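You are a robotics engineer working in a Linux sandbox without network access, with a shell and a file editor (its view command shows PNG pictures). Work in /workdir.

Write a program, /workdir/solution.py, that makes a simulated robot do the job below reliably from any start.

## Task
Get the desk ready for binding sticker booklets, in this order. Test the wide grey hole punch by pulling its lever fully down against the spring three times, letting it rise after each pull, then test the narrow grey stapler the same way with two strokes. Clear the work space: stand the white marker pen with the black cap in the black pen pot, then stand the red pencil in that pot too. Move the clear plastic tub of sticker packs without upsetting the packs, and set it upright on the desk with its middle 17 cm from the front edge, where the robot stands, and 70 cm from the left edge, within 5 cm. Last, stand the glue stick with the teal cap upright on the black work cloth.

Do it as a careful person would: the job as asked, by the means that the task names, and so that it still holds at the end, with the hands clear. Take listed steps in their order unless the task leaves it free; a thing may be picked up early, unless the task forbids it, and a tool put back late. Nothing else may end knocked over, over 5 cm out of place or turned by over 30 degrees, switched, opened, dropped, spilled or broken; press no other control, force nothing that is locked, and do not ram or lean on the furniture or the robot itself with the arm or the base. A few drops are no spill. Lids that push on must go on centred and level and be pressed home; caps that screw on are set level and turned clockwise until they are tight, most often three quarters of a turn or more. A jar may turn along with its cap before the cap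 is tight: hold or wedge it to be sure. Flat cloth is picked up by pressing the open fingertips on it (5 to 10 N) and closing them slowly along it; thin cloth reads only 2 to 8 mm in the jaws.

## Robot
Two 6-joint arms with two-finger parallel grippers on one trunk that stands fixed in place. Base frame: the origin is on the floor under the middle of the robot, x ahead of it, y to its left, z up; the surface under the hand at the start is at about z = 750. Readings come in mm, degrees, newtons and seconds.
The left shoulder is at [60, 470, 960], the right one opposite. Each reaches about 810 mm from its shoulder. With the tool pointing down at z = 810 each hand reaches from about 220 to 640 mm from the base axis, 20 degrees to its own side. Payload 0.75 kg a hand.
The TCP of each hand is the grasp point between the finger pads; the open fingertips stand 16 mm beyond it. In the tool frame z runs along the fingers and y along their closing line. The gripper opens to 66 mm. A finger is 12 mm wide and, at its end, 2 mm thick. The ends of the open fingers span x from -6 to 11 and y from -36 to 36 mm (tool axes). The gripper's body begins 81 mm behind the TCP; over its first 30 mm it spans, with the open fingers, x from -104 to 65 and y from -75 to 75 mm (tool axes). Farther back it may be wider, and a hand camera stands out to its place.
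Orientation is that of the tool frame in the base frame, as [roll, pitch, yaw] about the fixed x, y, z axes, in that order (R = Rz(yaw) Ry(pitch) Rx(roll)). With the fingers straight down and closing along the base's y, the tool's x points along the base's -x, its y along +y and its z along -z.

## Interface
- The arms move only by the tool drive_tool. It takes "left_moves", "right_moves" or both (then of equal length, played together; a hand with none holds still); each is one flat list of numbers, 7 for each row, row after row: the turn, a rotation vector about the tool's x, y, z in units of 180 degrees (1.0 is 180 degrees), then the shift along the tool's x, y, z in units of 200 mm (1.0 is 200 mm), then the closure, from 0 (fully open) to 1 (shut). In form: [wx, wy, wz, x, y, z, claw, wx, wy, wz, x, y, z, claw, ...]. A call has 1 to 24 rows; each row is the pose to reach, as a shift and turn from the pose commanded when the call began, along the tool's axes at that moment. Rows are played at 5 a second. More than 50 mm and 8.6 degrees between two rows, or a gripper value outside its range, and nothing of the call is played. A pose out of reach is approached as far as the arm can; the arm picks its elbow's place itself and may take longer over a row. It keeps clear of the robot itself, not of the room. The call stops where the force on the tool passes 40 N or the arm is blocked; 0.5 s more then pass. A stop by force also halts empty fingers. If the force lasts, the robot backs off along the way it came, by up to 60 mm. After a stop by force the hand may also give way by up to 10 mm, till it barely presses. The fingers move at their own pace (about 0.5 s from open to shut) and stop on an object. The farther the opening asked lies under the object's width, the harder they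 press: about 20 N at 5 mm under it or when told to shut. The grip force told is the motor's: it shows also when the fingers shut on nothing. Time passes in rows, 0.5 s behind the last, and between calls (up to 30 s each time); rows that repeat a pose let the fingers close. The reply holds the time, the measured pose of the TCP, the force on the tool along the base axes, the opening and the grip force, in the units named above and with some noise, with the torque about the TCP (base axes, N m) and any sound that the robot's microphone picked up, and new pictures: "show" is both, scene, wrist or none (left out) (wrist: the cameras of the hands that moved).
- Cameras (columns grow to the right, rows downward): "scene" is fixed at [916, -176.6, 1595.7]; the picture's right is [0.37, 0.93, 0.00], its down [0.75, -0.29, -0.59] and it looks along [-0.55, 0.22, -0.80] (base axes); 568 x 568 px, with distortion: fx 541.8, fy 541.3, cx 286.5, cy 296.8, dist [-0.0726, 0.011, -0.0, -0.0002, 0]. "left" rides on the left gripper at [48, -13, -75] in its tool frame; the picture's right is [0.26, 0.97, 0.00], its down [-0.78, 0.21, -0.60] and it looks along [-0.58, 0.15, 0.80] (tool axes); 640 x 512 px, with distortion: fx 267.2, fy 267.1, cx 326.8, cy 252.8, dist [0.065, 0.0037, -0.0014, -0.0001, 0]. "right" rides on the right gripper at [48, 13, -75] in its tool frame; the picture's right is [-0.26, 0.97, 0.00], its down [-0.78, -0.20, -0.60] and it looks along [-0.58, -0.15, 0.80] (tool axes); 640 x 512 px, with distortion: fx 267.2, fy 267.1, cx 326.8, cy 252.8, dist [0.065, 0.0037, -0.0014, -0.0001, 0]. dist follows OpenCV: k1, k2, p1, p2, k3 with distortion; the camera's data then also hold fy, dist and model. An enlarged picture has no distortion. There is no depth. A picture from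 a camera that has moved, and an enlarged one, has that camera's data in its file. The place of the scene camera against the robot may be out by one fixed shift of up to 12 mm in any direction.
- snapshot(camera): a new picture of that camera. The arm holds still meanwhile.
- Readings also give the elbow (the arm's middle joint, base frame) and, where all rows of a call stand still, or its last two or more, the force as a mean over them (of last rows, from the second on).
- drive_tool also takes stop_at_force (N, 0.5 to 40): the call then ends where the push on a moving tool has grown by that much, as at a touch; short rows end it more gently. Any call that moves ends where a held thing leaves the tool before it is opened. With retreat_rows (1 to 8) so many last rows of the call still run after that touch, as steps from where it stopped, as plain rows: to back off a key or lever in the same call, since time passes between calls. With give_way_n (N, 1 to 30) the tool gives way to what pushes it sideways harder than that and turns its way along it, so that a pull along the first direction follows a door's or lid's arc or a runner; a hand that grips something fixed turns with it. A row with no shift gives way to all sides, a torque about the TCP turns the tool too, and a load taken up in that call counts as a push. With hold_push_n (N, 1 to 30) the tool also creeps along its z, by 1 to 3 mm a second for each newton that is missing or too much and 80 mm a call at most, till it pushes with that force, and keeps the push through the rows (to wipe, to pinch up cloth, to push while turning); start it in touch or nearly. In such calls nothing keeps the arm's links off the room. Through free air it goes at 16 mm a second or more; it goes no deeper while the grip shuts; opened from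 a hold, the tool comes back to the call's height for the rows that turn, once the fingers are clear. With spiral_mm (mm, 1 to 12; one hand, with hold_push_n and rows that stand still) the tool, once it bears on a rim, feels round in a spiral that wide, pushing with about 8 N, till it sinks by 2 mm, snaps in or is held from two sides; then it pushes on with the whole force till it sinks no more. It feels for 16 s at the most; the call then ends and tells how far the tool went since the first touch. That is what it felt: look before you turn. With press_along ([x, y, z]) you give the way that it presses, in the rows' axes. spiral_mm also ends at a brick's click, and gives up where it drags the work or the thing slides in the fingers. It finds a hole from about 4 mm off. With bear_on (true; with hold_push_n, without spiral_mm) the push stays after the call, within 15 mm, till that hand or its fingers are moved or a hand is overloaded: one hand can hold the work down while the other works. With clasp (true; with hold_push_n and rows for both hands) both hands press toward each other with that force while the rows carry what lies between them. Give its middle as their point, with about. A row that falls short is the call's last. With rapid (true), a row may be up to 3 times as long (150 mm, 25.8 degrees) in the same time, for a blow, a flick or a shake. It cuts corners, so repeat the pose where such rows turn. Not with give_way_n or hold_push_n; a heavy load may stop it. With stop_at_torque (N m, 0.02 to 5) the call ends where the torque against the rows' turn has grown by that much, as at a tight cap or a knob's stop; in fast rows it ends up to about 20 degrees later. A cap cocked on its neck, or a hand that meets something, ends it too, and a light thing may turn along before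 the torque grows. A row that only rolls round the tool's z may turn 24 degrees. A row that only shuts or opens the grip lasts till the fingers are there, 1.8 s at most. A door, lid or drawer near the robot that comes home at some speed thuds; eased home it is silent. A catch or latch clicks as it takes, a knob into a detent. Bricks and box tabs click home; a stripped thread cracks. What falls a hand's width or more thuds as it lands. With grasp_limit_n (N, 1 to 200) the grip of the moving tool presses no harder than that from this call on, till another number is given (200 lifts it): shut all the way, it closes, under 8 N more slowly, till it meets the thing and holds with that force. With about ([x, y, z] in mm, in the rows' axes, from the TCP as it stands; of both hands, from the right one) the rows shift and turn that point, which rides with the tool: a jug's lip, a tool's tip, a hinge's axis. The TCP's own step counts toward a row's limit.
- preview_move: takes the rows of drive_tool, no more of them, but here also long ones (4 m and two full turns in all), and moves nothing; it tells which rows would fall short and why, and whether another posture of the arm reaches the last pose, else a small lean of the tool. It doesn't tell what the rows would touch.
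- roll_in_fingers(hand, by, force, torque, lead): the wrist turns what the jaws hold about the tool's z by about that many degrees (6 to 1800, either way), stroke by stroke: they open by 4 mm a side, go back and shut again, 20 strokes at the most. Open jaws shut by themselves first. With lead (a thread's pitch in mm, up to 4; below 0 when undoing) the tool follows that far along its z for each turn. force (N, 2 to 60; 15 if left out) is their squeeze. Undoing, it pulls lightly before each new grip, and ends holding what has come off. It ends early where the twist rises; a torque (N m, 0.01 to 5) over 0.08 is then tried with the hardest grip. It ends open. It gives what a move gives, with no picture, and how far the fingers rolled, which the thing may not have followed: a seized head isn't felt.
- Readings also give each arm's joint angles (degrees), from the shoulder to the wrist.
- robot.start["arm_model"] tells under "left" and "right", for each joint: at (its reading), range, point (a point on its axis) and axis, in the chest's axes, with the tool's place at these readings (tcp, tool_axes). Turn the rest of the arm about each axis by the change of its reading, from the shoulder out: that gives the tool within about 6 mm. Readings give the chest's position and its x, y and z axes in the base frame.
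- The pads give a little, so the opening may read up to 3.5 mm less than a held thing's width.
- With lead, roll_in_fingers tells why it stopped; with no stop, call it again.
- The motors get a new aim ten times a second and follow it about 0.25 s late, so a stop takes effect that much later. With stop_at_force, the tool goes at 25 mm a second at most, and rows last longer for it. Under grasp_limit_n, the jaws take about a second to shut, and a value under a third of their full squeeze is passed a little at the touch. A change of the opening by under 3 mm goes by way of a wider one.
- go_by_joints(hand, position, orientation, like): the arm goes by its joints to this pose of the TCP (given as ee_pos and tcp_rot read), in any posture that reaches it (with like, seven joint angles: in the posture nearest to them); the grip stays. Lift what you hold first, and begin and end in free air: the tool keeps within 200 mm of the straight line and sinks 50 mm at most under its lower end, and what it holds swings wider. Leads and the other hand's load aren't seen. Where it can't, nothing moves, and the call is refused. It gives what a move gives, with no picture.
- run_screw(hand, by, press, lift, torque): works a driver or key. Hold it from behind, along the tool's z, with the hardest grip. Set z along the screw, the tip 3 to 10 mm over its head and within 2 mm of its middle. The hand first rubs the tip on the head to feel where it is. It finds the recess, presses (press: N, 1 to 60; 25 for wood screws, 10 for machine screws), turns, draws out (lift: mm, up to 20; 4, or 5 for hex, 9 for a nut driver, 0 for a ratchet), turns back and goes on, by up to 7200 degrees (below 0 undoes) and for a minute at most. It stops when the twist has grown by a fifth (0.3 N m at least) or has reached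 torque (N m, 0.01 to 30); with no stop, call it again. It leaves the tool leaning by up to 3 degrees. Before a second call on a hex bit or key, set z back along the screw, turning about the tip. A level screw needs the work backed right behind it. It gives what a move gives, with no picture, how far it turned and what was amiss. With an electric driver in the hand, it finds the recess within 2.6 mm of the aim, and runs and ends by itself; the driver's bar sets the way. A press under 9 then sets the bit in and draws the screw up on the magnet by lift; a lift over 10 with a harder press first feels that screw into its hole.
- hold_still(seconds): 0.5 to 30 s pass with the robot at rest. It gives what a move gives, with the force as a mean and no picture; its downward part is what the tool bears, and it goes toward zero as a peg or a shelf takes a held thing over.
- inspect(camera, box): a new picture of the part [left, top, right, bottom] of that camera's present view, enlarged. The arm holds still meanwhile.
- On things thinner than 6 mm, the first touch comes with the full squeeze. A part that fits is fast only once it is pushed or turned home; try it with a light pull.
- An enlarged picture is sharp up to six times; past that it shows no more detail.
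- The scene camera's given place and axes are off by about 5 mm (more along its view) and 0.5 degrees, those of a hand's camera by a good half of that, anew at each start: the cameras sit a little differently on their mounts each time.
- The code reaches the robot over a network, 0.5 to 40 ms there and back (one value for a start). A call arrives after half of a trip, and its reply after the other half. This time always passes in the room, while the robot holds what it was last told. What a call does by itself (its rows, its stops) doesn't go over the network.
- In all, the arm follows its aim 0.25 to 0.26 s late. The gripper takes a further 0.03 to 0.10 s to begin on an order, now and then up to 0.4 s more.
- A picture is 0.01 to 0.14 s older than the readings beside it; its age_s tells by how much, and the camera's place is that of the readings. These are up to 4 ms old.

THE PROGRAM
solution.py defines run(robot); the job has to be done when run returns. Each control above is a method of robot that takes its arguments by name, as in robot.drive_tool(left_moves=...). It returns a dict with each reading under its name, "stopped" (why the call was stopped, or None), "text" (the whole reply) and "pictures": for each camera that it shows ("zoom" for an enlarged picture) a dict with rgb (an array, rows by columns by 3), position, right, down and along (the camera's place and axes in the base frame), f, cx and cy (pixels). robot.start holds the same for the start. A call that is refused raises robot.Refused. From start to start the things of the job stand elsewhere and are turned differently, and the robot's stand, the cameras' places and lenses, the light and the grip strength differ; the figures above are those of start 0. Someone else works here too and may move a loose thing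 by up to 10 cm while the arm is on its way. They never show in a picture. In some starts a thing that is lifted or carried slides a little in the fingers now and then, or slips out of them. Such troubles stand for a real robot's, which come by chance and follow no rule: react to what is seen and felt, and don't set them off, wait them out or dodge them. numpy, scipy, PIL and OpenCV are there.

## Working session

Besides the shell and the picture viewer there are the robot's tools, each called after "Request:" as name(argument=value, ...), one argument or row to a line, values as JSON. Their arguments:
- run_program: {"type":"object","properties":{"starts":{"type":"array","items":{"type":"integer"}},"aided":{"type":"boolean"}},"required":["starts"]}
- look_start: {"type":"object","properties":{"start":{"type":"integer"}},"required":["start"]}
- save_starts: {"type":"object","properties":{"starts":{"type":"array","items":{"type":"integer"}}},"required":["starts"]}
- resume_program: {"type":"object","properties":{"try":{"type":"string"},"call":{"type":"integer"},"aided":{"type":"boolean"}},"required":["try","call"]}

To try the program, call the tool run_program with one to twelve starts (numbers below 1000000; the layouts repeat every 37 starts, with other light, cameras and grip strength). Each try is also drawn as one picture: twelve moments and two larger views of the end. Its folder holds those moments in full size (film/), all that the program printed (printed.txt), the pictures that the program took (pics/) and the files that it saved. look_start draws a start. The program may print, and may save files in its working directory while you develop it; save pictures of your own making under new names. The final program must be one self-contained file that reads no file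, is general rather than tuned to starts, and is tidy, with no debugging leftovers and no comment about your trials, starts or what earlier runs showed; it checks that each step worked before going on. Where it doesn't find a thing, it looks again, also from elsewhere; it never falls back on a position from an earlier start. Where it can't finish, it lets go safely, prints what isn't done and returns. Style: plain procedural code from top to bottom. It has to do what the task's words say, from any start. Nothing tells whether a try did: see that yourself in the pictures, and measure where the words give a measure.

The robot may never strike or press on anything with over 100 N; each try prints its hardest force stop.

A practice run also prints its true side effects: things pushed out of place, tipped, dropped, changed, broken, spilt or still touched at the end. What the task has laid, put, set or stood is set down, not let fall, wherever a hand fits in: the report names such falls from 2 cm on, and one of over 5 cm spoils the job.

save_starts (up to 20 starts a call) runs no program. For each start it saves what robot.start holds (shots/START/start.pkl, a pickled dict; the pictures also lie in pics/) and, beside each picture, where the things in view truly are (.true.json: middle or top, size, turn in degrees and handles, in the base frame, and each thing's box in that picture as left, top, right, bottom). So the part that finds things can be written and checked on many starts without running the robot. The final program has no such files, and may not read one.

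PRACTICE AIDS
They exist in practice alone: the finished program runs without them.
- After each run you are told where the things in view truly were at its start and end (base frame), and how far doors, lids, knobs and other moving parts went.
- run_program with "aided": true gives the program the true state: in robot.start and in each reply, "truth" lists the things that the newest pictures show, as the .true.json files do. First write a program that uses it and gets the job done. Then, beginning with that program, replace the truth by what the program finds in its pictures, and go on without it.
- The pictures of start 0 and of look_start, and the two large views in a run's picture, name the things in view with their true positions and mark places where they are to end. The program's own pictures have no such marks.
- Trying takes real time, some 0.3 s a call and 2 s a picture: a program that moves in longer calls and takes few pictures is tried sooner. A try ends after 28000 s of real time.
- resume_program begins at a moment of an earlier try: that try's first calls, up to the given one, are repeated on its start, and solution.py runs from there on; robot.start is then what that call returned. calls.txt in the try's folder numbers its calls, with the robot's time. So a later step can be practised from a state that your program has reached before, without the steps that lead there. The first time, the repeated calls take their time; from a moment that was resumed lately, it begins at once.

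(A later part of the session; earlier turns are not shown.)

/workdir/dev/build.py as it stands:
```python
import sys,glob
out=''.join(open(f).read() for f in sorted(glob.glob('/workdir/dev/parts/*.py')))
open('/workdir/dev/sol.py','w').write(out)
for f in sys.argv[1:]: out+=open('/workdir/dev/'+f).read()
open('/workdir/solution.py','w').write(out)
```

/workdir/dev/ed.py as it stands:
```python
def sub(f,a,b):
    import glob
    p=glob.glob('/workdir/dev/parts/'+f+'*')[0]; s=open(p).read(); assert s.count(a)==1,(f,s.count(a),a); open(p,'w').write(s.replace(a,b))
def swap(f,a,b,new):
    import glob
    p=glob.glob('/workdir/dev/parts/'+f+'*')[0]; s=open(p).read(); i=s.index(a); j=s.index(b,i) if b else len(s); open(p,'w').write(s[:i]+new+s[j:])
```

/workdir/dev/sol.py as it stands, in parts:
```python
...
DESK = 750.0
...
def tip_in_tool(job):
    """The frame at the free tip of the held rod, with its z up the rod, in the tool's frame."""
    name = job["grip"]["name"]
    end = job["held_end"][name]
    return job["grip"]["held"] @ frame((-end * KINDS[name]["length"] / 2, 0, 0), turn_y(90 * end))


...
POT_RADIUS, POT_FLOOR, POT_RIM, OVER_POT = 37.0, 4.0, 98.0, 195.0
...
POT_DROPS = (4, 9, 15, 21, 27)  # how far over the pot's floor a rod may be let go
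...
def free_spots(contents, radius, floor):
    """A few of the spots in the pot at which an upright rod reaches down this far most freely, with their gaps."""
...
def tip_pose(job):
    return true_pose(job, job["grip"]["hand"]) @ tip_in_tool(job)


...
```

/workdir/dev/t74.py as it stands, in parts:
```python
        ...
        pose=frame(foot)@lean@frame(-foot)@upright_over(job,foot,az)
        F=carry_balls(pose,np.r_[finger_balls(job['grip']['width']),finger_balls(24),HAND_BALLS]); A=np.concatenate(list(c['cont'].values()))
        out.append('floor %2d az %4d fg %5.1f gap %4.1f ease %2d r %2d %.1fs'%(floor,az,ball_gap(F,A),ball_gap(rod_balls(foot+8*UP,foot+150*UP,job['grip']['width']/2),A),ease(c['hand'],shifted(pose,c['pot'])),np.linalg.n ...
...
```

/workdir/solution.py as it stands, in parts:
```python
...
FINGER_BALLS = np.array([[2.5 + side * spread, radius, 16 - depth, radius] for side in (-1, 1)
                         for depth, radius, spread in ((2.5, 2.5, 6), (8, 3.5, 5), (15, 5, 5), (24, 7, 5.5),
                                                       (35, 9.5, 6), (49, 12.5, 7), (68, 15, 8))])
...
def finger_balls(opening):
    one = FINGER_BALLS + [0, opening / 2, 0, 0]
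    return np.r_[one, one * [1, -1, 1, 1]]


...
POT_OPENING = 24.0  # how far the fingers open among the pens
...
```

View /workdir/viz/a.png

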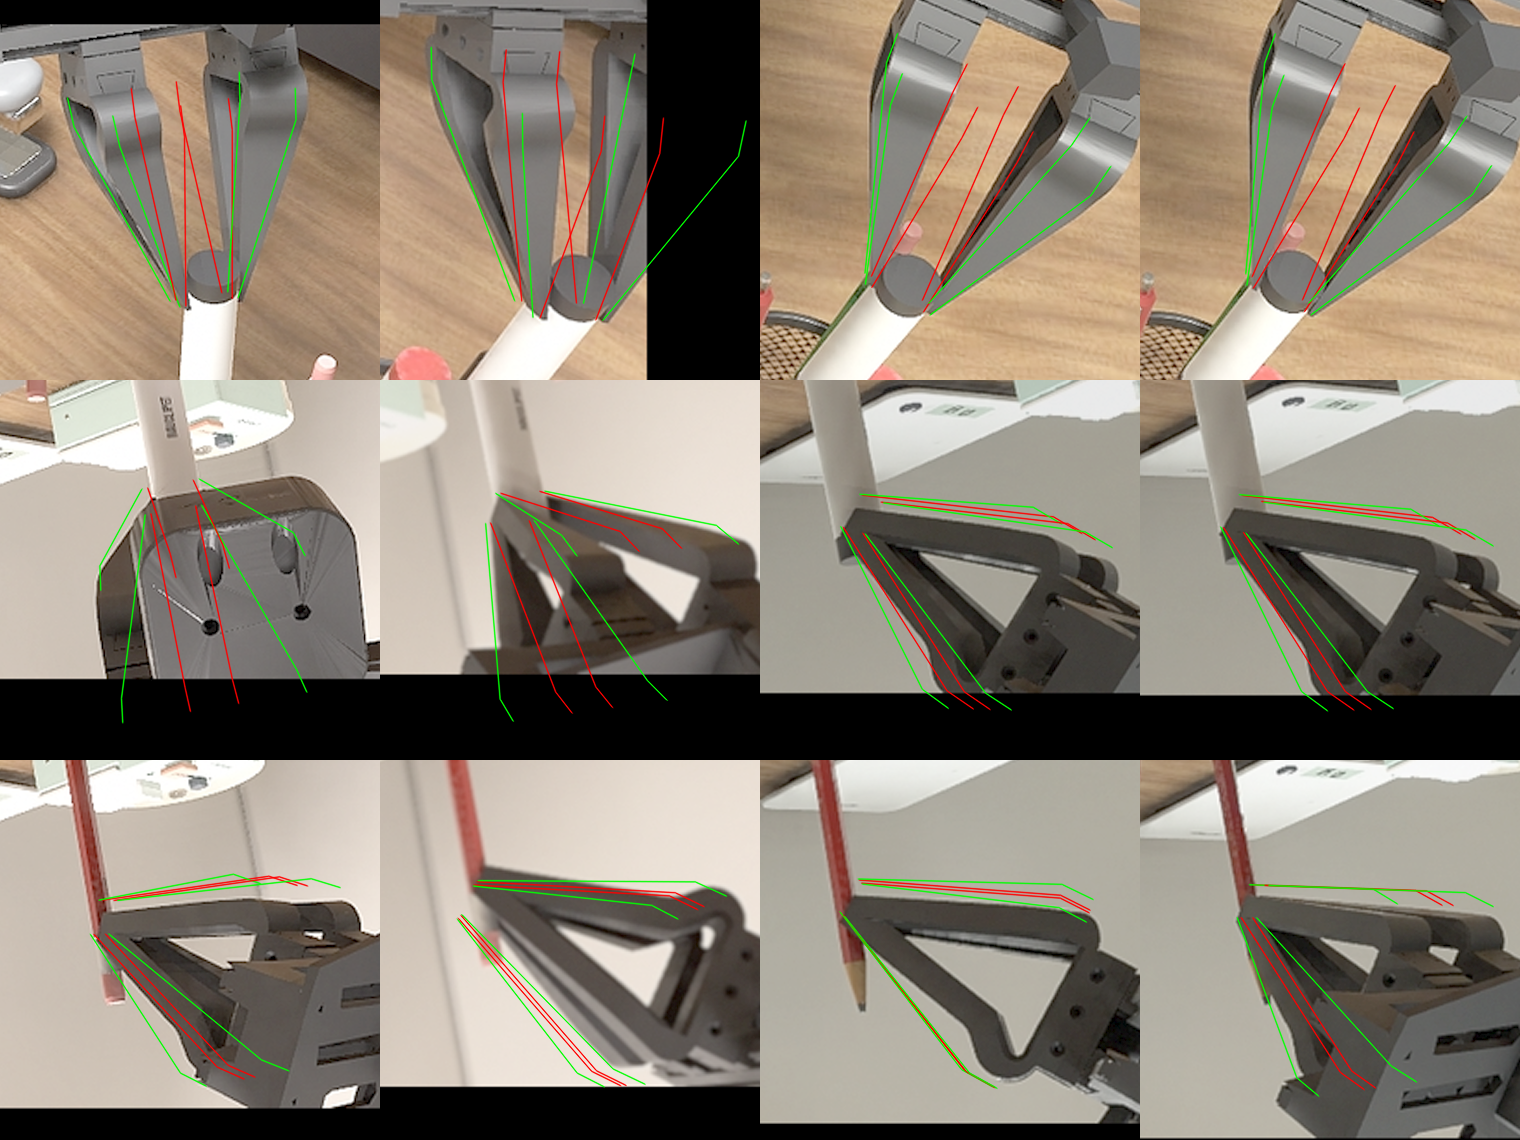

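```bash
cd /workdir/dev; sed -n 70,120p parts/20_clearance.py; grep -n "finger_balls\|FINGER_BALLS\|arm_balls\|room_at" parts/*.py | cut -c1-170; grep -n "def pointing" -A8 parts/10_geometry.py
```

```text
        balls = arm_balls(hand, joints, opening_of(job, hand))
        if load is not None:
            balls = np.r_[balls, carry_balls(tool_at(hand, joints), load)]
        gaps.append(min(block_gaps(balls, blocks).min(), over_desk(balls), ball_gap(balls, other)))
    return np.array(gaps)
parts/20_clearance.py:6:FINGER_BALLS = np.array([[2.5 + side * spread, radius, 16 - depth, radius] for side in (-1, 1)
parts/20_clearance.py:24:def finger_balls(opening):
parts/20_clearance.py:25:    one = FINGER_BALLS + [0, opening / 2, 0, 0]
parts/20_clearance.py:34:def arm_balls(hand, joints, opening):
parts/20_clearance.py:38:    return np.r_[carry_balls(pose, np.r_[finger_balls(opening), HAND_BALLS]), forearm]
parts/20_clearance.py:67:    other = arm_balls(OTHER[hand], true_joints(job, OTHER[hand]), FULL_OPENING) + [0, 0, 0, 20]
parts/20_clearance.py:70:        balls = arm_balls(hand, joints, opening_of(job, hand))
parts/40_pictures.py:124:            balls = np.r_[arm_balls(hand, joints, opening), rod_balls(shoulder(hand), elbow(hand, joints), 36)]
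parts/55_survey.py:147:def room_at(job, hand, pose, opening, *ignored):
parts/55_survey.py:152:    balls = arm_balls(hand, joints, opening)
parts/55_survey.py:153:    return min(block_gaps(balls, blocks_but(job, *ignored)).min(), over_desk(balls[2 * len(FINGER_BALLS):]))
parts/60_levers.py:14:                room = min(room_at(job, hand, shifted(pose, rise * UP), 0, name) for rise in (-25, 40))
parts/70_rods.py:28:    return min(room_at(job, hand, shifted(pose, rise * UP), rod_opening(name), name) for rise in (0, 50))
parts/70_rods.py:84:        room = min(room_at(bold, hand, shifted(pose, shift), 0, name) for shift in (0 * way, way, way + 50 * UP))
parts/70_rods.py:353:    hand_balls = np.r_[finger_balls(width), finger_balls(POT_OPENING), HAND_BALLS]
parts/70_rods.py:356:        room = min(room_at(job, hand, pose, width, "pen pot") for pose in (low, high))
parts/80_tub.py:20:    room = min(room_at(job, hand, shifted(pose, rise * UP), opening, "tub") for rise in (0, 45))
parts/80_tub.py:95:    tub, hand_balls = where(job, "tub"), np.r_[finger_balls(10)[2::2], HAND_BALLS]
parts/85_glue.py:44:            room = min(room_at(job, hand, shifted(pose, rise * UP), 50, name) for rise in (0, 60))
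parts/85_glue.py:76:        room = min(room_at(job, hand, shifted(pose, rise * UP), 50) for rise in (0, 40))
85:def pointing(azimuth, lean, roll):
86-    """Tool axes with the fingers leaning from straight down toward the azimuth."""
87-    return turn_z(azimuth) @ turn_y(180 - lean) @ turn_z(roll)
88-
89-
90-def shoulder(hand):
91-    return np.array([60.0, -470.0 * SIDE[hand], 960.0])
92-
93-
```

```bash
cd /workdir/dev; head -20 parts/10_geometry.py; cat > /tmp/e.py <<'E'
from ed import sub,swap
sub('20','''HAND_BALLS = np''','''# The long edges of a finger, which flares toward its base.
FINGER_EDGES = np.array([[side * (2.5 + 0.345 * depth), part * depth, 16 - depth, 3] for side in (-1, 1)
                         for part in (0.13, 0.26, 0.39) for depth in range(18, 67, 6)])
HAND_BALLS = np''')
sub('20','''def finger_balls(opening):
    one = FINGER_BALLS + [0''','''def finger_balls(opening, finger=FINGER_BALLS):
    one = finger + [0''')
sub('20','''    return (np.linalg.norm(a[:, None, :3] - b[None, :, :3], axis=-1) - a[:, None, 3] - b[None, :, 3]).min()''','''    return (cdist(a[:, :3], b[:, :3]) - a[:, 3:] - b[:, 3]).min()''')
sub('10','from scipy.spatial.transform','from scipy.spatial.distance import cdist\nfrom scipy.spatial.transform')
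sub('70','finger_balls(POT_OPENING), HAND_BALLS]','finger_balls(POT_OPENING, np.r_[FINGER_BALLS, FINGER_EDGES]), HAND_BALLS]')
E
PYTHONPATH=. python3 /tmp/e.py; python3 build.py logger.py; cp final_v2.py ../solution.py; sed -i 's/finger_balls(24),/finger_balls(24,np.r_[FINGER_BALLS,FINGER_EDGES]),/' t73.py t74.py; python3 t73.py marker '01[89]_*' '02*' '03*' | sed 's/ err [-0-9]* fit [-0-9.]*//g; s/ gap//g'
```

```text
"""Get the desk ready for binding sticker booklets.

The arms' readings and the cameras' places are first calibrated against each other by the grain of the desk.
Every thing is then found by fitting a small colour model to the pictures, just before it is handled, and every
step is checked before the next one begins. Lengths are in mm, angles in degrees, poses are 4 x 4 matrices.
"""
from functools import partial
from itertools import product

import cv2
import numpy as np
from scipy.ndimage import grey_erosion, uniform_filter1d
from scipy.optimize import least_squares
from scipy.spatial.transform import Rotation

DESK = 750.0
UP = np.array([0.0, 0.0, 1.0])
SIDE = {"left": -1, "right": 1}
OTHER = {"left": "right", "right": "left"}
UPPER_ARM = np.array([60.0, 0.0, 300.0])
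018_start11    worth 12 floor 19 lean 35 tcpz 157 yellow 4.8 | mk 6.9
018_start15    worth 9 floor 19 lean 34 tcpz 149 yellow 3.8 | blue 4.1 | dark 6.7 | mk 3.7
018_start16    worth 15 floor 19 lean 32 tcpz 158 green 6.7 | mk 11.4
018_start17    worth 10 floor 19 lean 35 tcpz 159 green 5.5 | mk 9.2
018_start18    worth 4 floor 19 lean 41 tcpz 155 mk 3.6
018_start19    worth 8 floor 19 lean 36 tcpz 141 yellow 1.3 | dark -0.3 | blue 6.9 | mk -1.4
018_start20    worth 8 floor 19 lean 35 tcpz 160 green 5.6 | mk 15.2
018_start21    worth 9 floor 19 lean 41 tcpz 151 dark 4.9 | mk 5.2
019_start24    worth 14 floor 19 lean 44 tcpz 160 mk 15.2
019_start26    worth 9 floor 19 lean 35 tcpz 154 yellow 2.5 | mk 14.2
019_start27    worth 9 floor 19 lean 37 tcpz 153 green 2.5 | red 4.9 | mk 0.5
019_start29    worth 5 floor 19 lean 34 tcpz 161 mk 15.5
019_start33    worth 12 floor 19 lean 36 tcpz 141 dark -1.9 | mk -1.8
019_start33    worth 11 floor 19 lean 33 tcpz 132 yellow 1.8 | dark 1.1 | blue -1.2 | mk -0.9
019_start36    worth 15 floor 19 lean 42 tcpz 154 blue 6.7 | red 2.5 | mk 17.0
023_start23    worth 12 floor 19 lean 37 tcpz 156 dark 5.2 | mk 7.1
023_start28    worth 13 floor 19 lean 35 tcpz 144 green 3.8 | dark 0.6 | mk 2.7
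023_start30    worth 16 floor 19 lean 40 tcpz 163 mk 15.5
023_start35    worth 16 floor 19 lean 34 tcpz 157 mk 10.3
023_start40    worth 15 floor 19 lean 34 tcpz 160 mk 15.7
023_start54    worth 3 floor 19 lean 39 tcpz 155 green 6.9 | yellow 23.6 | red 21.4 | mk 9.4
024_start111   worth 11 floor 19 lean 43 tcpz 160 red 5.8 | dark 26.9 | mk 20.7
024_start112   worth 10 floor 19 lean 32 tcpz 151 green -3.0 | dark 5.7 | mk 2.2
024_start113   worth 17 floor 19 lean 35 tcpz 152 blue 3.8 | red 2.4 | mk 11.7
024_start115   worth 15 floor 19 lean 35 tcpz 161 dark 25.2 | mk 12.1
024_start116   worth 14 floor 19 lean 36 tcpz 161 mk 8.3
024_start117   worth 3 floor 19 lean 45 tcpz 150 green 5.5 | dark 9.1 | red 4.9 | mk 2.0
025_start113   worth 17 floor 19 lean 35 tcpz 151 blue 4.1 | red 2.4 | mk 10.8
025_start116   worth 13 floor 19 lean 36 tcpz 161 mk 9.6
025_start120   worth 8 floor 8 lean 34 tcpz 146 yellow 2.6 | blue 6.3 | dark 6.1 | mk 11.6
025_start125   worth 6 floor 19 lean 36 tcpz 160 mk 11.5
025_start133   worth 11 floor 19 lean 35 tcpz 146 green 2.8 | dark 0.3 | mk 4.9
025_start142   worth 13 floor 19 lean 35 tcpz 162 dark 19.0 | mk 13.4
027_start143   worth 17 floor 19 lean 41 tcpz 159 mk 12.5
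027_start145   worth 16 floor 19 lean 46 tcpz 169 mk 24.3
027_start148   worth 9 floor 19 lean 44 tcpz 153 blue 5.5 | red 3.0 | mk 17.9
027_start201   worth 14 floor 19 lean 35 tcpz 161 mk 13.2
027_start252   worth 20 floor 19 lean 40 tcpz 153 blue 4.3 | mk 7.8
027_start303   worth 20 floor 19 lean 35 tcpz 159 mk 9.2
035_start1004  worth 14 floor 19 lean 35 tcpz 150 mk 6.1
035_start1005  worth 2 floor 19 lean 45 tcpz 151 green 3.1 | red 3.3 | mk 0.2
035_start1031  worth 17 floor 19 lean 40 tcpz 157 dark 6.9 | mk 10.8
037_start1004  worth 16 floor 19 lean 35 tcpz 149 green 4.3 | mk 7.1
037_start1005  worth 0 floor 19 lean 45 tcpz 151 green 2.9 | red 2.3 | mk 0.9
037_start1031  worth 16 floor 19 lean 41 tcpz 151 dark 3.4 | mk 6.0
037_start143   worth 15 floor 19 lean 41 tcpz 157 mk 11.3
```

```bash
cd /workdir/dev; for r in marker pencil; do for i in 0 1 2 3; do OMP_NUM_THREADS=1 python3 t74.py $r $i > /tmp/o$i 2>&1 & done; wait; cat /tmp/o[0-3] | sort > /tmp/$r.txt; awk '$7<5 || $21<5 || $17>19' /tmp/$r.txt; awk '{print $17}' /tmp/$r.txt | sort | uniq -c; done
```

```text
018_start15    floor 19 az  -42 fg   4.6 gap  3.6 ease 26 r  6 0.3s | floor 19 az  -42 fg   4.6 gap  3.6 ease 26 r  6 0.7s
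018_start17    floor 19 az   12 fg   4.7 gap  3.5 ease 26 r  7 0.3s | floor 19 az  -48 fg   6.8 gap  3.5 ease 23 r  7 0.7s
018_start18    floor 19 az    0 fg   2.3 gap  2.8 ease 16 r  7 0.2s | floor 25 az    0 fg   6.8 gap  3.2 ease 15 r  7 0.5s
018_start19    floor 19 az  -30 fg   1.0 gap  3.2 ease 20 r  7 0.3s | floor 19 az  -36 fg   3.2 gap  3.1 ease 24 r  8 0.7s
019_start26    floor 19 az  -48 fg   3.2 gap  2.5 ease 22 r  6 0.3s | floor 19 az  -60 fg   5.0 gap  2.1 ease 28 r  6 0.7s
019_start27    floor 19 az    6 fg  -2.1 gap  3.3 ease 17 r  8 0.4s | floor 25 az  -66 fg   6.5 gap  3.7 ease 20 r  8 0.8s
019_start33    floor 19 az   48 fg  -3.5 gap  4.1 ease 36 r  4 0.5s | floor 31 az   48 fg   3.6 gap  5.3 ease 36 r  4 1.1s
019_start33    floor 19 az  -36 fg   0.9 gap  3.9 ease 18 r  7 0.5s | floor 19 az  -36 fg   0.9 gap  3.9 ease 18 r  7 1.0s
019_start36    floor 19 az  -42 fg   3.6 gap  2.7 ease 20 r  6 0.3s | floor 19 az  -60 fg   4.9 gap  3.5 ease 26 r  7 0.7s
023_start28    floor 19 az    0 fg  -4.3 gap  3.4 ease 21 r  7 0.3s | floor 31 az    0 fg   5.0 gap  4.6 ease 22 r  7 0.8s
024_start112   floor 19 az  -36 fg   2.0 gap  3.8 ease 26 r  7 0.4s | floor 25 az  -30 fg   5.1 gap  4.3 ease 17 r  7 0.9s
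024_start113   floor 19 az   30 fg   4.4 gap  3.3 ease 20 r  7 0.6s | floor 19 az   42 fg   4.5 gap  3.3 ease 29 r  7 1.0s
024_start115   floor 13 az   30 fg   2.6 gap  3.3 ease 32 r  7 0.4s | floor 19 az   30 fg   7.6 gap  3.3 ease 33 r  6 0.9s
024_start117   floor 13 az  -24 fg  -5.7 gap  2.9 ease  9 r  5 0.3s | floor 31 az  -24 fg   1.8 gap  4.0 ease 12 r  8 0.6s
025_start113   floor 19 az   30 fg   4.1 gap  3.3 ease 20 r  7 0.5s | floor 19 az   30 fg   5.9 gap  3.1 ease 20 r  8 1.0s
025_start120   floor 19 az   -6 fg   4.3 gap  2.5 ease 18 r  6 0.4s | floor 19 az  -12 fg   5.7 gap  2.5 ease  8 r  6 0.8s
025_start133   floor 19 az  -42 fg  -1.3 gap  3.3 ease 26 r  7 0.4s | floor 31 az  -36 fg   8.4 gap  4.2 ease 23 r  7 0.8s
027_start148   floor 19 az   18 fg   4.2 gap  3.2 ease 24 r  7 0.4s | floor 19 az   30 fg   6.6 gap  3.2 ease 35 r  7 1.0s
027_start252   floor 19 az   12 fg   3.2 gap  3.3 ease 25 r  7 0.4s | floor 25 az   12 fg   8.0 gap  3.8 ease 26 r  7 0.8s
035_start1005  floor 19 az  -24 fg   0.9 gap  2.8 ease 12 r  8 0.3s | floor 25 az  -24 fg   5.3 gap  2.7 ease 12 r  9 0.5s
037_start1004  floor 19 az   42 fg   3.6 gap  2.6 ease 41 r  6 0.5s | floor 19 az   48 fg   5.0 gap  2.6 ease 38 r  6 1.1s
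037_start1005  floor 19 az  -24 fg  -0.5 gap  2.8 ease 12 r  8 0.3s | floor 31 az  -24 fg   9.4 gap  3.2 ease 10 r  9 0.4s
037_start1031  floor 19 az   30 fg   2.3 gap  3.9 ease 20 r  7 0.4s | floor 25 az   30 fg   7.7 gap  4.4 ease 21 r  7 0.6s
037_start143   floor 19 az   30 fg   4.4 gap  3.9 ease 21 r  7 0.2s | floor 19 az   24 fg   6.2 gap  2.9 ease 15 r  5 0.5s
     34 19
      6 25
      5 31
      1 8
018_start18    floor  8 az    0 fg   2.1 gap  4.8 ease  6 r 28 0.3s | floor  8 az   12 fg   8.7 gap  4.3 ease 16 r 28 0.6s
019_start24    floor  8 az  -36 fg   2.9 gap  3.8 ease 16 r 28 0.4s | floor  8 az   42 fg   8.0 gap  4.8 ease 35 r 27 0.8s
019_start33    floor 13 az  -36 fg   2.0 gap  5.5 ease 27 r 27 0.3s | floor  8 az   36 fg   8.2 gap  5.5 ease 35 r 28 0.6s
024_start116   floor  8 az    0 fg   3.2 gap  4.2 ease 29 r 28 0.5s | floor  8 az   54 fg   8.5 gap  4.2 ease 24 r 28 0.9s
024_start117   floor 19 az  -24 fg  -0.2 gap  4.9 ease  4 r 28 0.1s | floor 19 az  -18 fg   9.3 gap  4.1 ease 16 r 28 0.4s
027_start252   floor 13 az    6 fg   4.1 gap  4.7 ease 29 r 27 0.3s | floor 19 az  -36 fg   7.7 gap  4.7 ease 19 r 27 0.6s
035_start1005  floor 19 az  -24 fg   2.9 gap  4.7 ease 10 r 28 0.2s | floor 19 az  -18 fg  10.6 gap  4.3 ease 16 r 28 0.4s
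037_start1005  floor  8 az    0 fg   2.0 gap  5.2 ease  9 r 26 0.2s | floor 19 az  -18 fg  10.4 gap  5.2 ease 15 r 26 0.4s
      6 13
      4 19
     35 8
```

```bash
cd /workdir/dev; cat > /tmp/e.py <<'E'
from ed import sub,swap
sub('70','''    for _ in range(5):
        before, reach''','''    for attempt in range(6):
        before, reach''')
sub('70','''slid = abs(np.linalg.norm(tip_in_tool(job)[:3, 3]) - reach) > 4''','''slid = abs(np.linalg.norm(tip_in_tool(job)[:3, 3]) - reach) > 3 + 2 * attempt''')
sub('70','''    return tip_pose(job)[2, 3] < DESK + POT_FLOOR + 25''','''    return tip_pose(job)[2, 3] < DESK + max(POT_FLOOR + 25, floor + 6)''')
sub('70','''    entries = [(*free, drop) for drop in POT_DROPS for free in free_spots(contents, width / 2, POT_FLOOR + min(drop, 15))]
''','''    entries = [(*free, drop) for drop in POT_DROPS
               for free in free_spots(contents, width / 2, POT_FLOOR + min(drop, 15))]
''')
E
PYTHONPATH=. python3 /tmp/e.py; grep -n "def attempt" parts/*.py; cat parts/90_run.py
```

```text
parts/90_run.py:15:def attempt(job, step, *arguments):


# ------------------------------------------------------------------------------------------------- the job

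STEPS = [("finding the things", survey, ()),
         ("testing the hole punch", test_lever, ("hole punch", 3)),
         ("testing the stapler", test_lever, ("stapler", 2)),
         ("standing the marker in the pen pot", stand_in_pot, ("marker",)),
         ("standing the pencil in the pen pot", stand_in_pot, ("pencil",)),
         ("moving the tub", move_tub, ()),
         ("standing the glue stick on the cloth", stand_glue, ())]
ATTEMPTS = 6


def attempt(job, step, *arguments):
    """Carry out a step. True if it worked; otherwise say what went wrong."""
    try:
        step(job, *arguments)
        return True
    except Exception as trouble:
        print(f"Trouble: {trouble}.")
        TRACE(*([] if isinstance(trouble, RuntimeError) else ["CRASH", __import__("traceback").format_exc()]))
        return False


def run(robot):
    job = new_job(robot)
    for number, (_, step, arguments) in enumerate(STEPS):
        for _ in range(ATTEMPTS):
            if attempt(job, let_go) and attempt(job, refresh) and attempt(job, step, *arguments):
                break
        else:
            attempt(job, let_go)
            print("Not done: " + ", ".join(text for text, _, _ in STEPS[number:]) + ".")
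            return
    attempt(job, let_go)
    print("All done.")
```

```bash
cd /workdir/dev; sed -i 's/    for attempt in range(6):/    for tries in range(6):/; s/> 3 + 2 \* attempt/> 3 + 2 * tries/' parts/70_rods.py; printf '\nSTEPS[:]=[STEPS[0],STEPS[3],STEPS[4]]\n' > potonly.py; python3 build.py potonly.py logger.py
```

```text
(no output)
```

Request:
run_program(
  starts=[1016,33,28,117,133,112],
  aided=true,
)

```text
start 1016: the program ran to its end; ended at 316 s after 151 calls; force stops 0; side effects: none; picture: runs/047_start1016/film.png
truly, at the start (base frame, mm): hole punch lever middle [330.0, -60.0, 808.0], turned to -0.0 degrees (shut 0.0, open 16.0); stapler arm middle [360.0, 119.0, 791.0], turned to -0.0 degrees (shut 0.0, open 9.0); marker pen middle [460.0, 192.0, 759.0], turned 69.0 degrees; pen pot top [618.0, 369.0, 754.0], turned -43.0 degrees; pencil middle [327.0, 397.0, 754.0], turned 110.0 degrees; sticker tub middle [639.0, 127.0, 783.0], turned -135.0 degrees; desk front strip top [275.0, 100.0, 750.0], turned -90.0 degrees; glue stick middle [380.0, -169.0, 798.0], turned 43.0 degrees; work cloth middle [567.0, -189.0, 751.0]; hole punch middle [340.0, -60.0, 769.0], turned -90.0 degrees; stapler middle [360.0, 120.0, 766.0], turned -90.0 degrees; pencil middle [588.0, 359.0, 839.0], turned 19.0 degrees; pen middle [613.0, 341.0, 825.0], turned 77.0 degrees; marker pen middle [607.0, 382.0, 821.0], turned 63.0 degrees; pen middle [625.0, 396.0, 825.0], turned -107.0 degrees; pen middle [638.0, 349.0, 825.0], turned 139.0 degrees
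truly, at the end (base frame, mm): hole punch lever middle [330.0, -60.0, 808.0], turned to -0.0 degrees (shut 0.0, open 16.0); stapler arm middle [360.0, 119.0, 791.0], turned to -0.0 degrees (shut 0.0, open 9.0); marker pen middle [603.0, 369.0, 819.0], turned 172.0 degrees; pen pot top [618.0, 369.0, 754.0], turned -43.0 degrees; pencil middle [626.0, 401.0, 840.0], turned -95.0 degrees; sticker tub middle [639.0, 127.0, 783.0], turned -135.0 degrees; desk front strip top [275.0, 100.0, 750.0], turned -90.0 degrees; glue stick middle [380.0, -169.0, 798.0], turned 43.0 degrees; work cloth middle [567.0, -189.0, 751.0]; letter sheet middle [530.0, -765.0, 750.0]
truly, parts that move: hole punch lever turns from 0 (shut) to 16 (open) degrees: -0 at the start, -0 to -0 on the way, -0 at the end; stapler arm turns from 0 (shut) to 9 (open) degrees: -0 at the start, -0 to -0 on the way, -0 at the end; pen case lid turns from 0 (shut) to 115 (open) degrees: -0 at the start, -0 to -0 on the way, -0 at the end; resin lamp switch slides from 0 (shut) to 12 (open) mm: 0 at the start, 0 to 0 on the way, 0 at the end; resin lamp drawer slides from 0 (shut) to 105 (open) mm: 0 at the start, 0 to 0 on the way, 0 at the end

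start 33: the program ran to its end; ended at 409 s after 195 calls; force stops 0; side effects: none; picture: runs/047_start33/film.png
truly, at the start (base frame, mm): hole punch lever middle [330.0, -110.0, 808.0], turned to -0.0 degrees (shut 0.0, open 16.0); stapler arm middle [360.0, 69.0, 791.0], turned to -0.0 degrees (shut 0.0, open 9.0); marker pen middle [426.0, 80.0, 759.0], turned -110.0 degrees; pencil middle [365.0, 270.0, 754.0], turned -170.0 degrees; sticker tub middle [639.0, 77.0, 783.0], turned -135.0 degrees; desk front strip top [275.0, 50.0, 750.0], turned -90.0 degrees; glue stick middle [336.0, -208.0, 798.0], turned 138.0 degrees; work cloth middle [567.0, -239.0, 751.0]; hole punch middle [340.0, -110.0, 769.0], turned -90.0 degrees; stapler middle [360.0, 70.0, 766.0], turned -90.0 degrees; pen middle [516.0, 379.0, 825.0], turned 14.0 degrees; pencil middle [519.0, 408.0, 839.0], turned -41.0 degrees; pencil middle [567.0, 366.0, 839.0], turned 140.0 degrees; marker pen middle [537.0, 371.0, 821.0], turned -176.0 degrees; pen middle [550.0, 414.0, 825.0], turned -100.0 degrees; pen middle [570.0, 397.0, 825.0], turned -162.0 degrees
truly, at the end (base frame, mm): hole punch lever middle [330.0, -110.0, 808.0], turned to -0.0 degrees (shut 0.0, open 16.0); stapler arm middle [360.0, 69.0, 791.0], turned to -0.0 degrees (shut 0.0, open 9.0); marker pen middle [544.0, 391.0, 822.0], turned -4.0 degrees; pen pot top [543.0, 387.0, 754.0], turned 78.0 degrees; pencil middle [561.0, 399.0, 828.0], turned 74.0 degrees; sticker tub middle [639.0, 77.0, 783.0], turned -135.0 degrees; desk front strip top [275.0, 50.0, 750.0], turned -90.0 degrees; glue stick middle [336.0, -208.0, 798.0], turned 138.0 degrees; work cloth middle [567.0, -239.0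, 751.0]; pencil middle [519.0, 408.0, 839.0], turned -41.0 degrees; pen middle [516.0, 379.0, 825.0], turned 14.0 degrees; pen middle [550.0, 414.0, 825.0], turned -100.0 degrees; letter sheet middle [530.0, -815.0, 750.0]; marker pen middle [537.0, 371.0, 821.0], turned -176.0 degrees; pen middle [570.0, 397.0, 824.0], turned -162.0 degrees; pencil middle [568.0, 366.0, 839.0], turned 144.0 degrees
truly, parts that move: hole punch lever turns from 0 (shut) to 16 (open) degrees: -0 at the start, -0 to -0 on the way, -0 at the end; stapler arm turns from 0 (shut) to 9 (open) degrees: -0 at the start, -0 to -0 on the way, -0 at the end; pen case lid turns from 0 (shut) to 115 (open) degrees: -0 at the start, -0 to -0 on the way, -0 at the end; resin lamp switch slides from 0 (shut) to 12 (open) mm: 0 at the start, 0 to 0 on the way, 0 at the end

start 28: the program ran to its end; ended at 318 s after 151 calls; force stops 0; side effects: none; picture: runs/047_start28/film.png
truly, at the start (base frame, mm): hole punch lever middle [330.0, -310.0, 808.0], turned to -0.0 degrees (shut 0.0, open 16.0); stapler arm middle [360.0, -131.0, 791.0], turned to -0.0 degrees (shut 0.0, open 9.0); marker pen middle [474.0, -33.0, 759.0], turned 86.0 degrees; pencil middle [285.0, 37.0, 754.0], turned 92.0 degrees; sticker tub middle [639.0, -123.0, 783.0], turned -135.0 degrees; desk front strip top [275.0, -150.0, 750.0], turned -90.0 degrees; glue stick middle [342.0, -427.0, 798.0], turned 80.0 degrees; work cloth middle [567.0, -439.0, 751.0]; hole punch middle [340.0, -310.0, 769.0], turned -90.0 degrees; stapler middle [360.0, -130.0, 766.0], turned -90.0 degrees; pencil middle [543.0, 227.0, 839.0], turned 73.0 degrees; marker pen middle [536.0, 257.0, 821.0],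 turned 118.0 degrees; pen middle [573.0, 237.0, 825.0], turned 131.0 degrees; pen middle [535.0, 280.0, 825.0], turned -53.0 degrees; pond sticker pack middle [610.0, -79.0, 769.0], turned -135.0 degrees; lilac sticker pack middle [610.0, -82.0, 768.0], turned -135.0 degrees
truly, at the end (base frame, mm): hole punch lever middle [330.0, -310.0, 808.0], turned to -0.0 degrees (shut 0.0, open 16.0); stapler arm middle [360.0, -131.0, 791.0], turned to -0.0 degrees (shut 0.0, open 9.0); marker pen middle [556.0, 252.0, 821.0], turned -4.0 degrees; pen pot top [549.0, 255.0, 754.0], turned 10.0 degrees; pencil middle [523.0, 235.0, 840.0], turned -147.0 degrees; sticker tub middle [639.0, -123.0, 783.0], turned -135.0 degrees; desk front strip top [275.0, -150.0, 750.0], turned -90.0 degrees; glue stick middle [342.0, -427.0, 798.0], turned 80.0 degrees; work cloth middle [567.0, -439.0, 751.0]; index card middle [490.0, 640.0, 751.0], turned -87.0 degrees; hole punch middle [340.0, -310.0, 769.0], turned -90.0 degrees; index card middle [610.0, 640.0, 751.0], turned -90.0 degrees
truly, parts that move: hole punch lever turns from 0 (shut) to 16 (open) degrees: -0 at the start, -0 to -0 on the way, -0 at the end; stapler arm turns from 0 (shut) to 9 (open) degrees: -0 at the start, -0 to -0 on the way, -0 at the end; pen case lid turns from 0 (shut) to 115 (open) degrees: -0 at the start, -0 to -0 on the way, -0 at the end

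start 117: the program ran to its end; ended at 394 s after 201 calls; force stops 0; side effects: none; picture: runs/047_start117/film.png
truly, at the start (base frame, mm): hole punch lever middle [330.0, -310.0, 808.0], turned to -0.0 degrees (shut 0.0, open 16.0); stapler arm middle [360.0, -131.0, 791.0], turned to -0.0 degrees (shut 0.0, open 9.0); marker pen middle [468.0, -88.0, 759.0], turned 81.0 degrees; pencil middle [318.0, 105.0, 754.0], turned 124.0 degrees; sticker tub middle [639.0, -123.0, 783.0], turned -135.0 degrees; desk front strip top [275.0, -150.0, 750.0], turned -90.0 degrees; glue stick middle [355.0, -410.0, 798.0], turned 153.0 degrees; work cloth middle [567.0, -439.0, 751.0]; stapler middle [360.0, -130.0, 766.0], turned -90.0 degrees; pencil middle [584.0, 148.0, 839.0], turned -26.0 degrees; pen middle [588.0, 118.0, 825.0], turned 32.0 degrees; pen middle [612.0, 106.0, 825.0], turned 94.0 degrees; hole punch middle [340.0, -310.0, 769.0], turned -90.0 degrees; marker pen middle [614.0, 151.0, 821.0], turned 19.0 degrees; pencil middle [640.0, 119.0, 839.0], turned 153.0 degrees; pen pot middle [612.0, 134.0, 799.0], turned -88.0 degrees
truly, at the end (base frame, mm): hole punch lever middle [330.0, -310.0, 808.0], turned to -0.0 degrees (shut 0.0, open 16.0); stapler arm middle [360.0, -131.0, 791.0], turned to -0.0 degrees (shut 0.0, open 9.0); marker pen middle [619.0, 129.0, 821.0], turned -21.0 degrees; pen pot top [612.0, 134.0, 754.0], turned -88.0 degrees; pencil middle [597.0, 105.0, 840.0], turned -115.0 degrees; sticker tub middle [639.0, -123.0, 783.0], turned -135.0 degrees; desk front strip top [275.0, -150.0, 750.0], turned -90.0 degrees; glue stick middle [355.0, -410.0, 798.0], turned 153.0 degrees; work cloth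 middle [567.0, -439.0, 751.0]; hole punch middle [340.0, -310.0, 769.0], turned -90.0 degrees
truly, parts that move: hole punch lever turns from 0 (shut) to 16 (open) degrees: -0 at the start, -0 to -0 on the way, -0 at the end; stapler arm turns from 0 (shut) to 9 (open) degrees: -0 at the start, -0 to -0 on the way, -0 at the end; pen case lid turns from 0 (shut) to 115 (open) degrees: -0 at the start, -0 to -0 on the way, -0 at the end; print key slides from 0 (shut) to 2 (open) mm: -0 at the start, -0 to -0 on the way, -0 at the end; wax warmer switch slides from 0 (shut) to 12 (open) mm: 0 at the start, 0 to 0 on the way, 0 at the end

start 133: the program ran to its end; ended at 373 s after 173 calls; force stops 0; side effects: none; picture: runs/047_start133/film.png
truly, at the start (base frame, mm): hole punch lever middle [330.0, -110.0, 808.0], turned to -0.0 degrees (shut 0.0, open 16.0); stapler arm middle [360.0, 69.0, 791.0], turned to -0.0 degrees (shut 0.0, open 9.0); marker pen middle [422.0, 169.0, 759.0], turned 87.0 degrees; pen pot top [585.0, 340.0, 754.0], turned -30.0 degrees; pencil middle [287.0, 230.0, 754.0], turned 17.0 degrees; sticker tub middle [639.0, 77.0, 783.0], turned -135.0 degrees; desk front strip top [275.0, 50.0, 750.0], turned -90.0 degrees; glue stick middle [388.0, -242.0, 798.0], turned 133.0 degrees; work cloth middle [567.0, -239.0, 751.0]; hole punch middle [340.0, -110.0, 769.0], turned -90.0 degrees; stapler middle [360.0, 70.0, 766.0], turned -90.0 degrees; pencil middle [558.0, 323.0, 839.0], turned 32.0 degrees; pen middle [586.0, 311.0, 825.0], turned 90.0 degrees; marker pen middle [572.0, 350.0, 821.0], turned 77.0 degrees; pen middle [609.0, 325.0, 825.0], turned 152.0 degrees; pen middle [586.0, 368.0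, 825.0], turned -94.0 degrees
truly, at the end (base frame, mm): hole punch lever middle [330.0, -110.0, 808.0], turned to -0.0 degrees (shut 0.0, open 16.0); stapler arm middle [360.0, 69.0, 791.0], turned to -0.0 degrees (shut 0.0, open 9.0); marker pen middle [569.0, 316.0, 822.0], turned 70.0 degrees; pen pot top [580.0, 341.0, 754.0], turned -26.0 degrees; pencil middle [552.0, 327.0, 840.0], turned -92.0 degrees; sticker tub middle [639.0, 77.0, 783.0], turned -135.0 degrees; desk front strip top [275.0, 50.0, 750.0], turned -90.0 degrees; glue stick middle [388.0, -242.0, 798.0], turned 133.0 degrees; work cloth middle [567.0, -239.0, 751.0]; letter sheet middle [530.0, -815.0, 750.0]
truly, parts that move: hole punch lever turns from 0 (shut) to 16 (open) degrees: -0 at the start, -0 to -0 on the way, -0 at the end; stapler arm turns from 0 (shut) to 9 (open) degrees: -0 at the start, -0 to -0 on the way, -0 at the end; pen case lid turns from 0 (shut) to 115 (open) degrees: -0 at the start, -0 to -0 on the way, -0 at the end; resin lamp switch slides from 0 (shut) to 12 (open) mm: 0 at the start, 0 to 0 on the way, 0 at the end

start 112: the program ran to its end; ended at 329 s after 152 calls; force stops 0; side effects: pen pot pencil5 was pushed out of place; picture: runs/047_start112/film.png
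truly, at the start (base frame, mm): hole punch lever middle [330.0, -110.0, 808.0], turned to -0.0 degrees (shut 0.0, open 16.0); stapler arm middle [360.0, 69.0, 791.0], turned to -0.0 degrees (shut 0.0, open 9.0); marker pen middle [438.0, 181.0, 759.0], turned 87.0 degrees; pen pot top [591.0, 324.0, 754.0], turned -83.0 degrees; pencil middle [342.0, 354.0, 754.0], turned -176.0 degrees; sticker tub middle [639.0, 77.0, 783.0], turned -135.0 degrees; desk front strip top [275.0, 50.0, 750.0], turned -90.0 degrees; glue stick middle [363.0, -256.0, 798.0], turned -128.0 degrees; work cloth middle [567.0, -239.0, 751.0]; hole punch middle [340.0, -110.0, 769.0], turned -90.0 degrees; stapler middle [360.0, 70.0, 766.0], turned -90.0 degrees; pencil middle [562.0, 336.0, 839.0], turned -21.0 degrees; pen middle [569.0, 306.0, 825.0], turned 37.0 degrees; pen middle [594.0, 296.0, 825.0], turned 99.0 degrees; pencil middle [621.0, 312.0, 839.0], turned 158.0 degrees; marker pen middle [591.0, 341.0, 821.0], turned 23.0 degrees
truly, at the end (base frame, mm): hole punch lever middle [330.0, -110.0, 808.0], turned to -0.0 degrees (shut 0.0, open 16.0); stapler arm middle [360.0, 69.0, 791.0], turned to -0.0 degrees (shut 0.0, open 9.0); marker pen middle [587.0, 327.0, 821.0], turned 159.0 degrees; pen pot top [593.0, 328.0, 754.0], turned -85.0 degrees; pencil middle [603.0, 358.0, 839.0], turned -72.0 degrees; sticker tub middle [639.0, 77.0, 783.0], turned -135.0 degrees; desk front strip top [275.0, 50.0, 750.0], turned -90.0 degrees; glue stick middle [363.0, -256.0, 798.0], turned -128.0 degrees; work cloth middle [567.0, -239.0, 751.0]; letter sheet middle [530.0, -815.0, 750.0]
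truly, parts that move: hole punch lever turns from 0 (shut) to 16 (open) degrees: -0 at the start, -0 to -0 on the way, -0 at the end; stapler arm turns from 0 (shut) to 9 (open) degrees: -0 at the start, -0 to -0 on the way, -0 at the end; pen case lid turns from 0 (shut) to 115 (open) degrees: -0 at the start, -0 to -0 on the way, -0 at the end; resin lamp switch slides from 0 (shut) to 12 (open) mm: 0 at the start, 0 to 0 on the way, 0 at the end
```

```bash
cd /workdir/dev; python3 t72.py '047*'; cp cases_marker.pkl cm.bak; python3 t73.py marker '047*'; cp cm.bak cases_marker.pkl; python3 t71.py '047*'; grep -h "Trouble" ../runs/047*/out.txt
```

```text
047_start1016   entry [9. 0.] floor 31.0 est [ 0.2 -0.3 32.5] true-entry [1. 0.] true-est [0.8 0.3] fall 29.5 gap -0.8 red 6.7 pens 0 pot 0 5
047_start112    entry [ 7.5 -4.5] floor 25.0 est [-0.6 -1.4 23.8] true-entry [-0.5 -0.5] true-est [0.1 0.9] fall 20.5 gap -0.0 red 5.1 pens 0 pot 0 5
047_start117    entry [ 7.5 -4.5] floor 31.0 est [-0.9 -0.6 31.7] true-entry [-0.5 -0.5] true-est [0.4 0.1] fall 29.5 gap 0.7 red 4.6 pens 0 pot 0 5
047_start133    entry [ -9.  -22.5] floor 8.0 est [ 0.1 -1.7  6.6] true-entry [-4.  -2.5] true-est [-4.1 -0.8] fall 3.5 gap 0.2 red 17.0 pens 1 pot 0 5
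047_start28     entry [6.  1.5] floor 31.0 est [ 1.  -1.9 32.4] true-entry [ 0.  -4.5] true-est [-1.  -2.6] fall 30.5 gap -1.1 red 5.1 pens 0 pot 0 5
047_start33     entry [6.  4.5] floor 25.0 est [-0.8  0.8 24.7] true-entry [-5.  -1.5] true-est [-4.2 -2.3] fall 18.5 gap 0.7 red 2.2 pens 0 pot 0 5
047_start1016  worth 12 floor 31 lean 34 tcpz 160 dark gap 14.7 err -18 fit 0.34 | mk 8.6
047_start112   worth 16 floor 25 lean 36 tcpz 154 mk 3.9
047_start117   worth 4 floor 31 lean 45 tcpz 154 green gap 5.2 err 0 fit 0.90 | red gap 6.1 err -3 fit 0.97 | mk 2.7
047_start133   worth 12 floor 8 lean 36 tcpz 137 green gap -1.6 err 6 fit 0.64 | red gap 6.3 err 7 fit 0.63 | dark gap 40.0 err -18 fit 0.38 | mk 8.8
047_start28    worth 11 floor 31 lean 35 tcpz 154 green gap 3.1 err 0 fit 0.97 | mk 9.2
047_start33    worth 13 floor 25 lean 33 tcpz 143 dark gap -0.1 err 1 fit 0.76 | mk -1.5
047_start1016 1 ? st0 travel:penc63 | 120 p st0 travel:penc63 | 136 p st2 settle:penc15,pen20 | 137 p st2 settle:mark12,penc26,mark8,pen15,pen7,pen14
047_start112 1 ? st0 travel:pen48 | 143 p st5 lower_i:penc11,pen20 | 144 p st6 set_fin:mark16,penc16,pen25,penc26,pen14,pen14
047_start117 1 ? st0 travel:pen48
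047_start133 1 ? st0 travel:penc64 | 164 p st5 lower_i:penc3,mark5,pen6,penc5,pen3
047_start28 112 m st6 take:pen27 | 120 p st6 lift:penc64 | 141 p st5 lower_i:mark4,penc5,pen3,mark4,penc5,pen5,pen6
047_start33 187 p st6 release:penc31
[124] Trouble: the left arm was stopped on its way.
```

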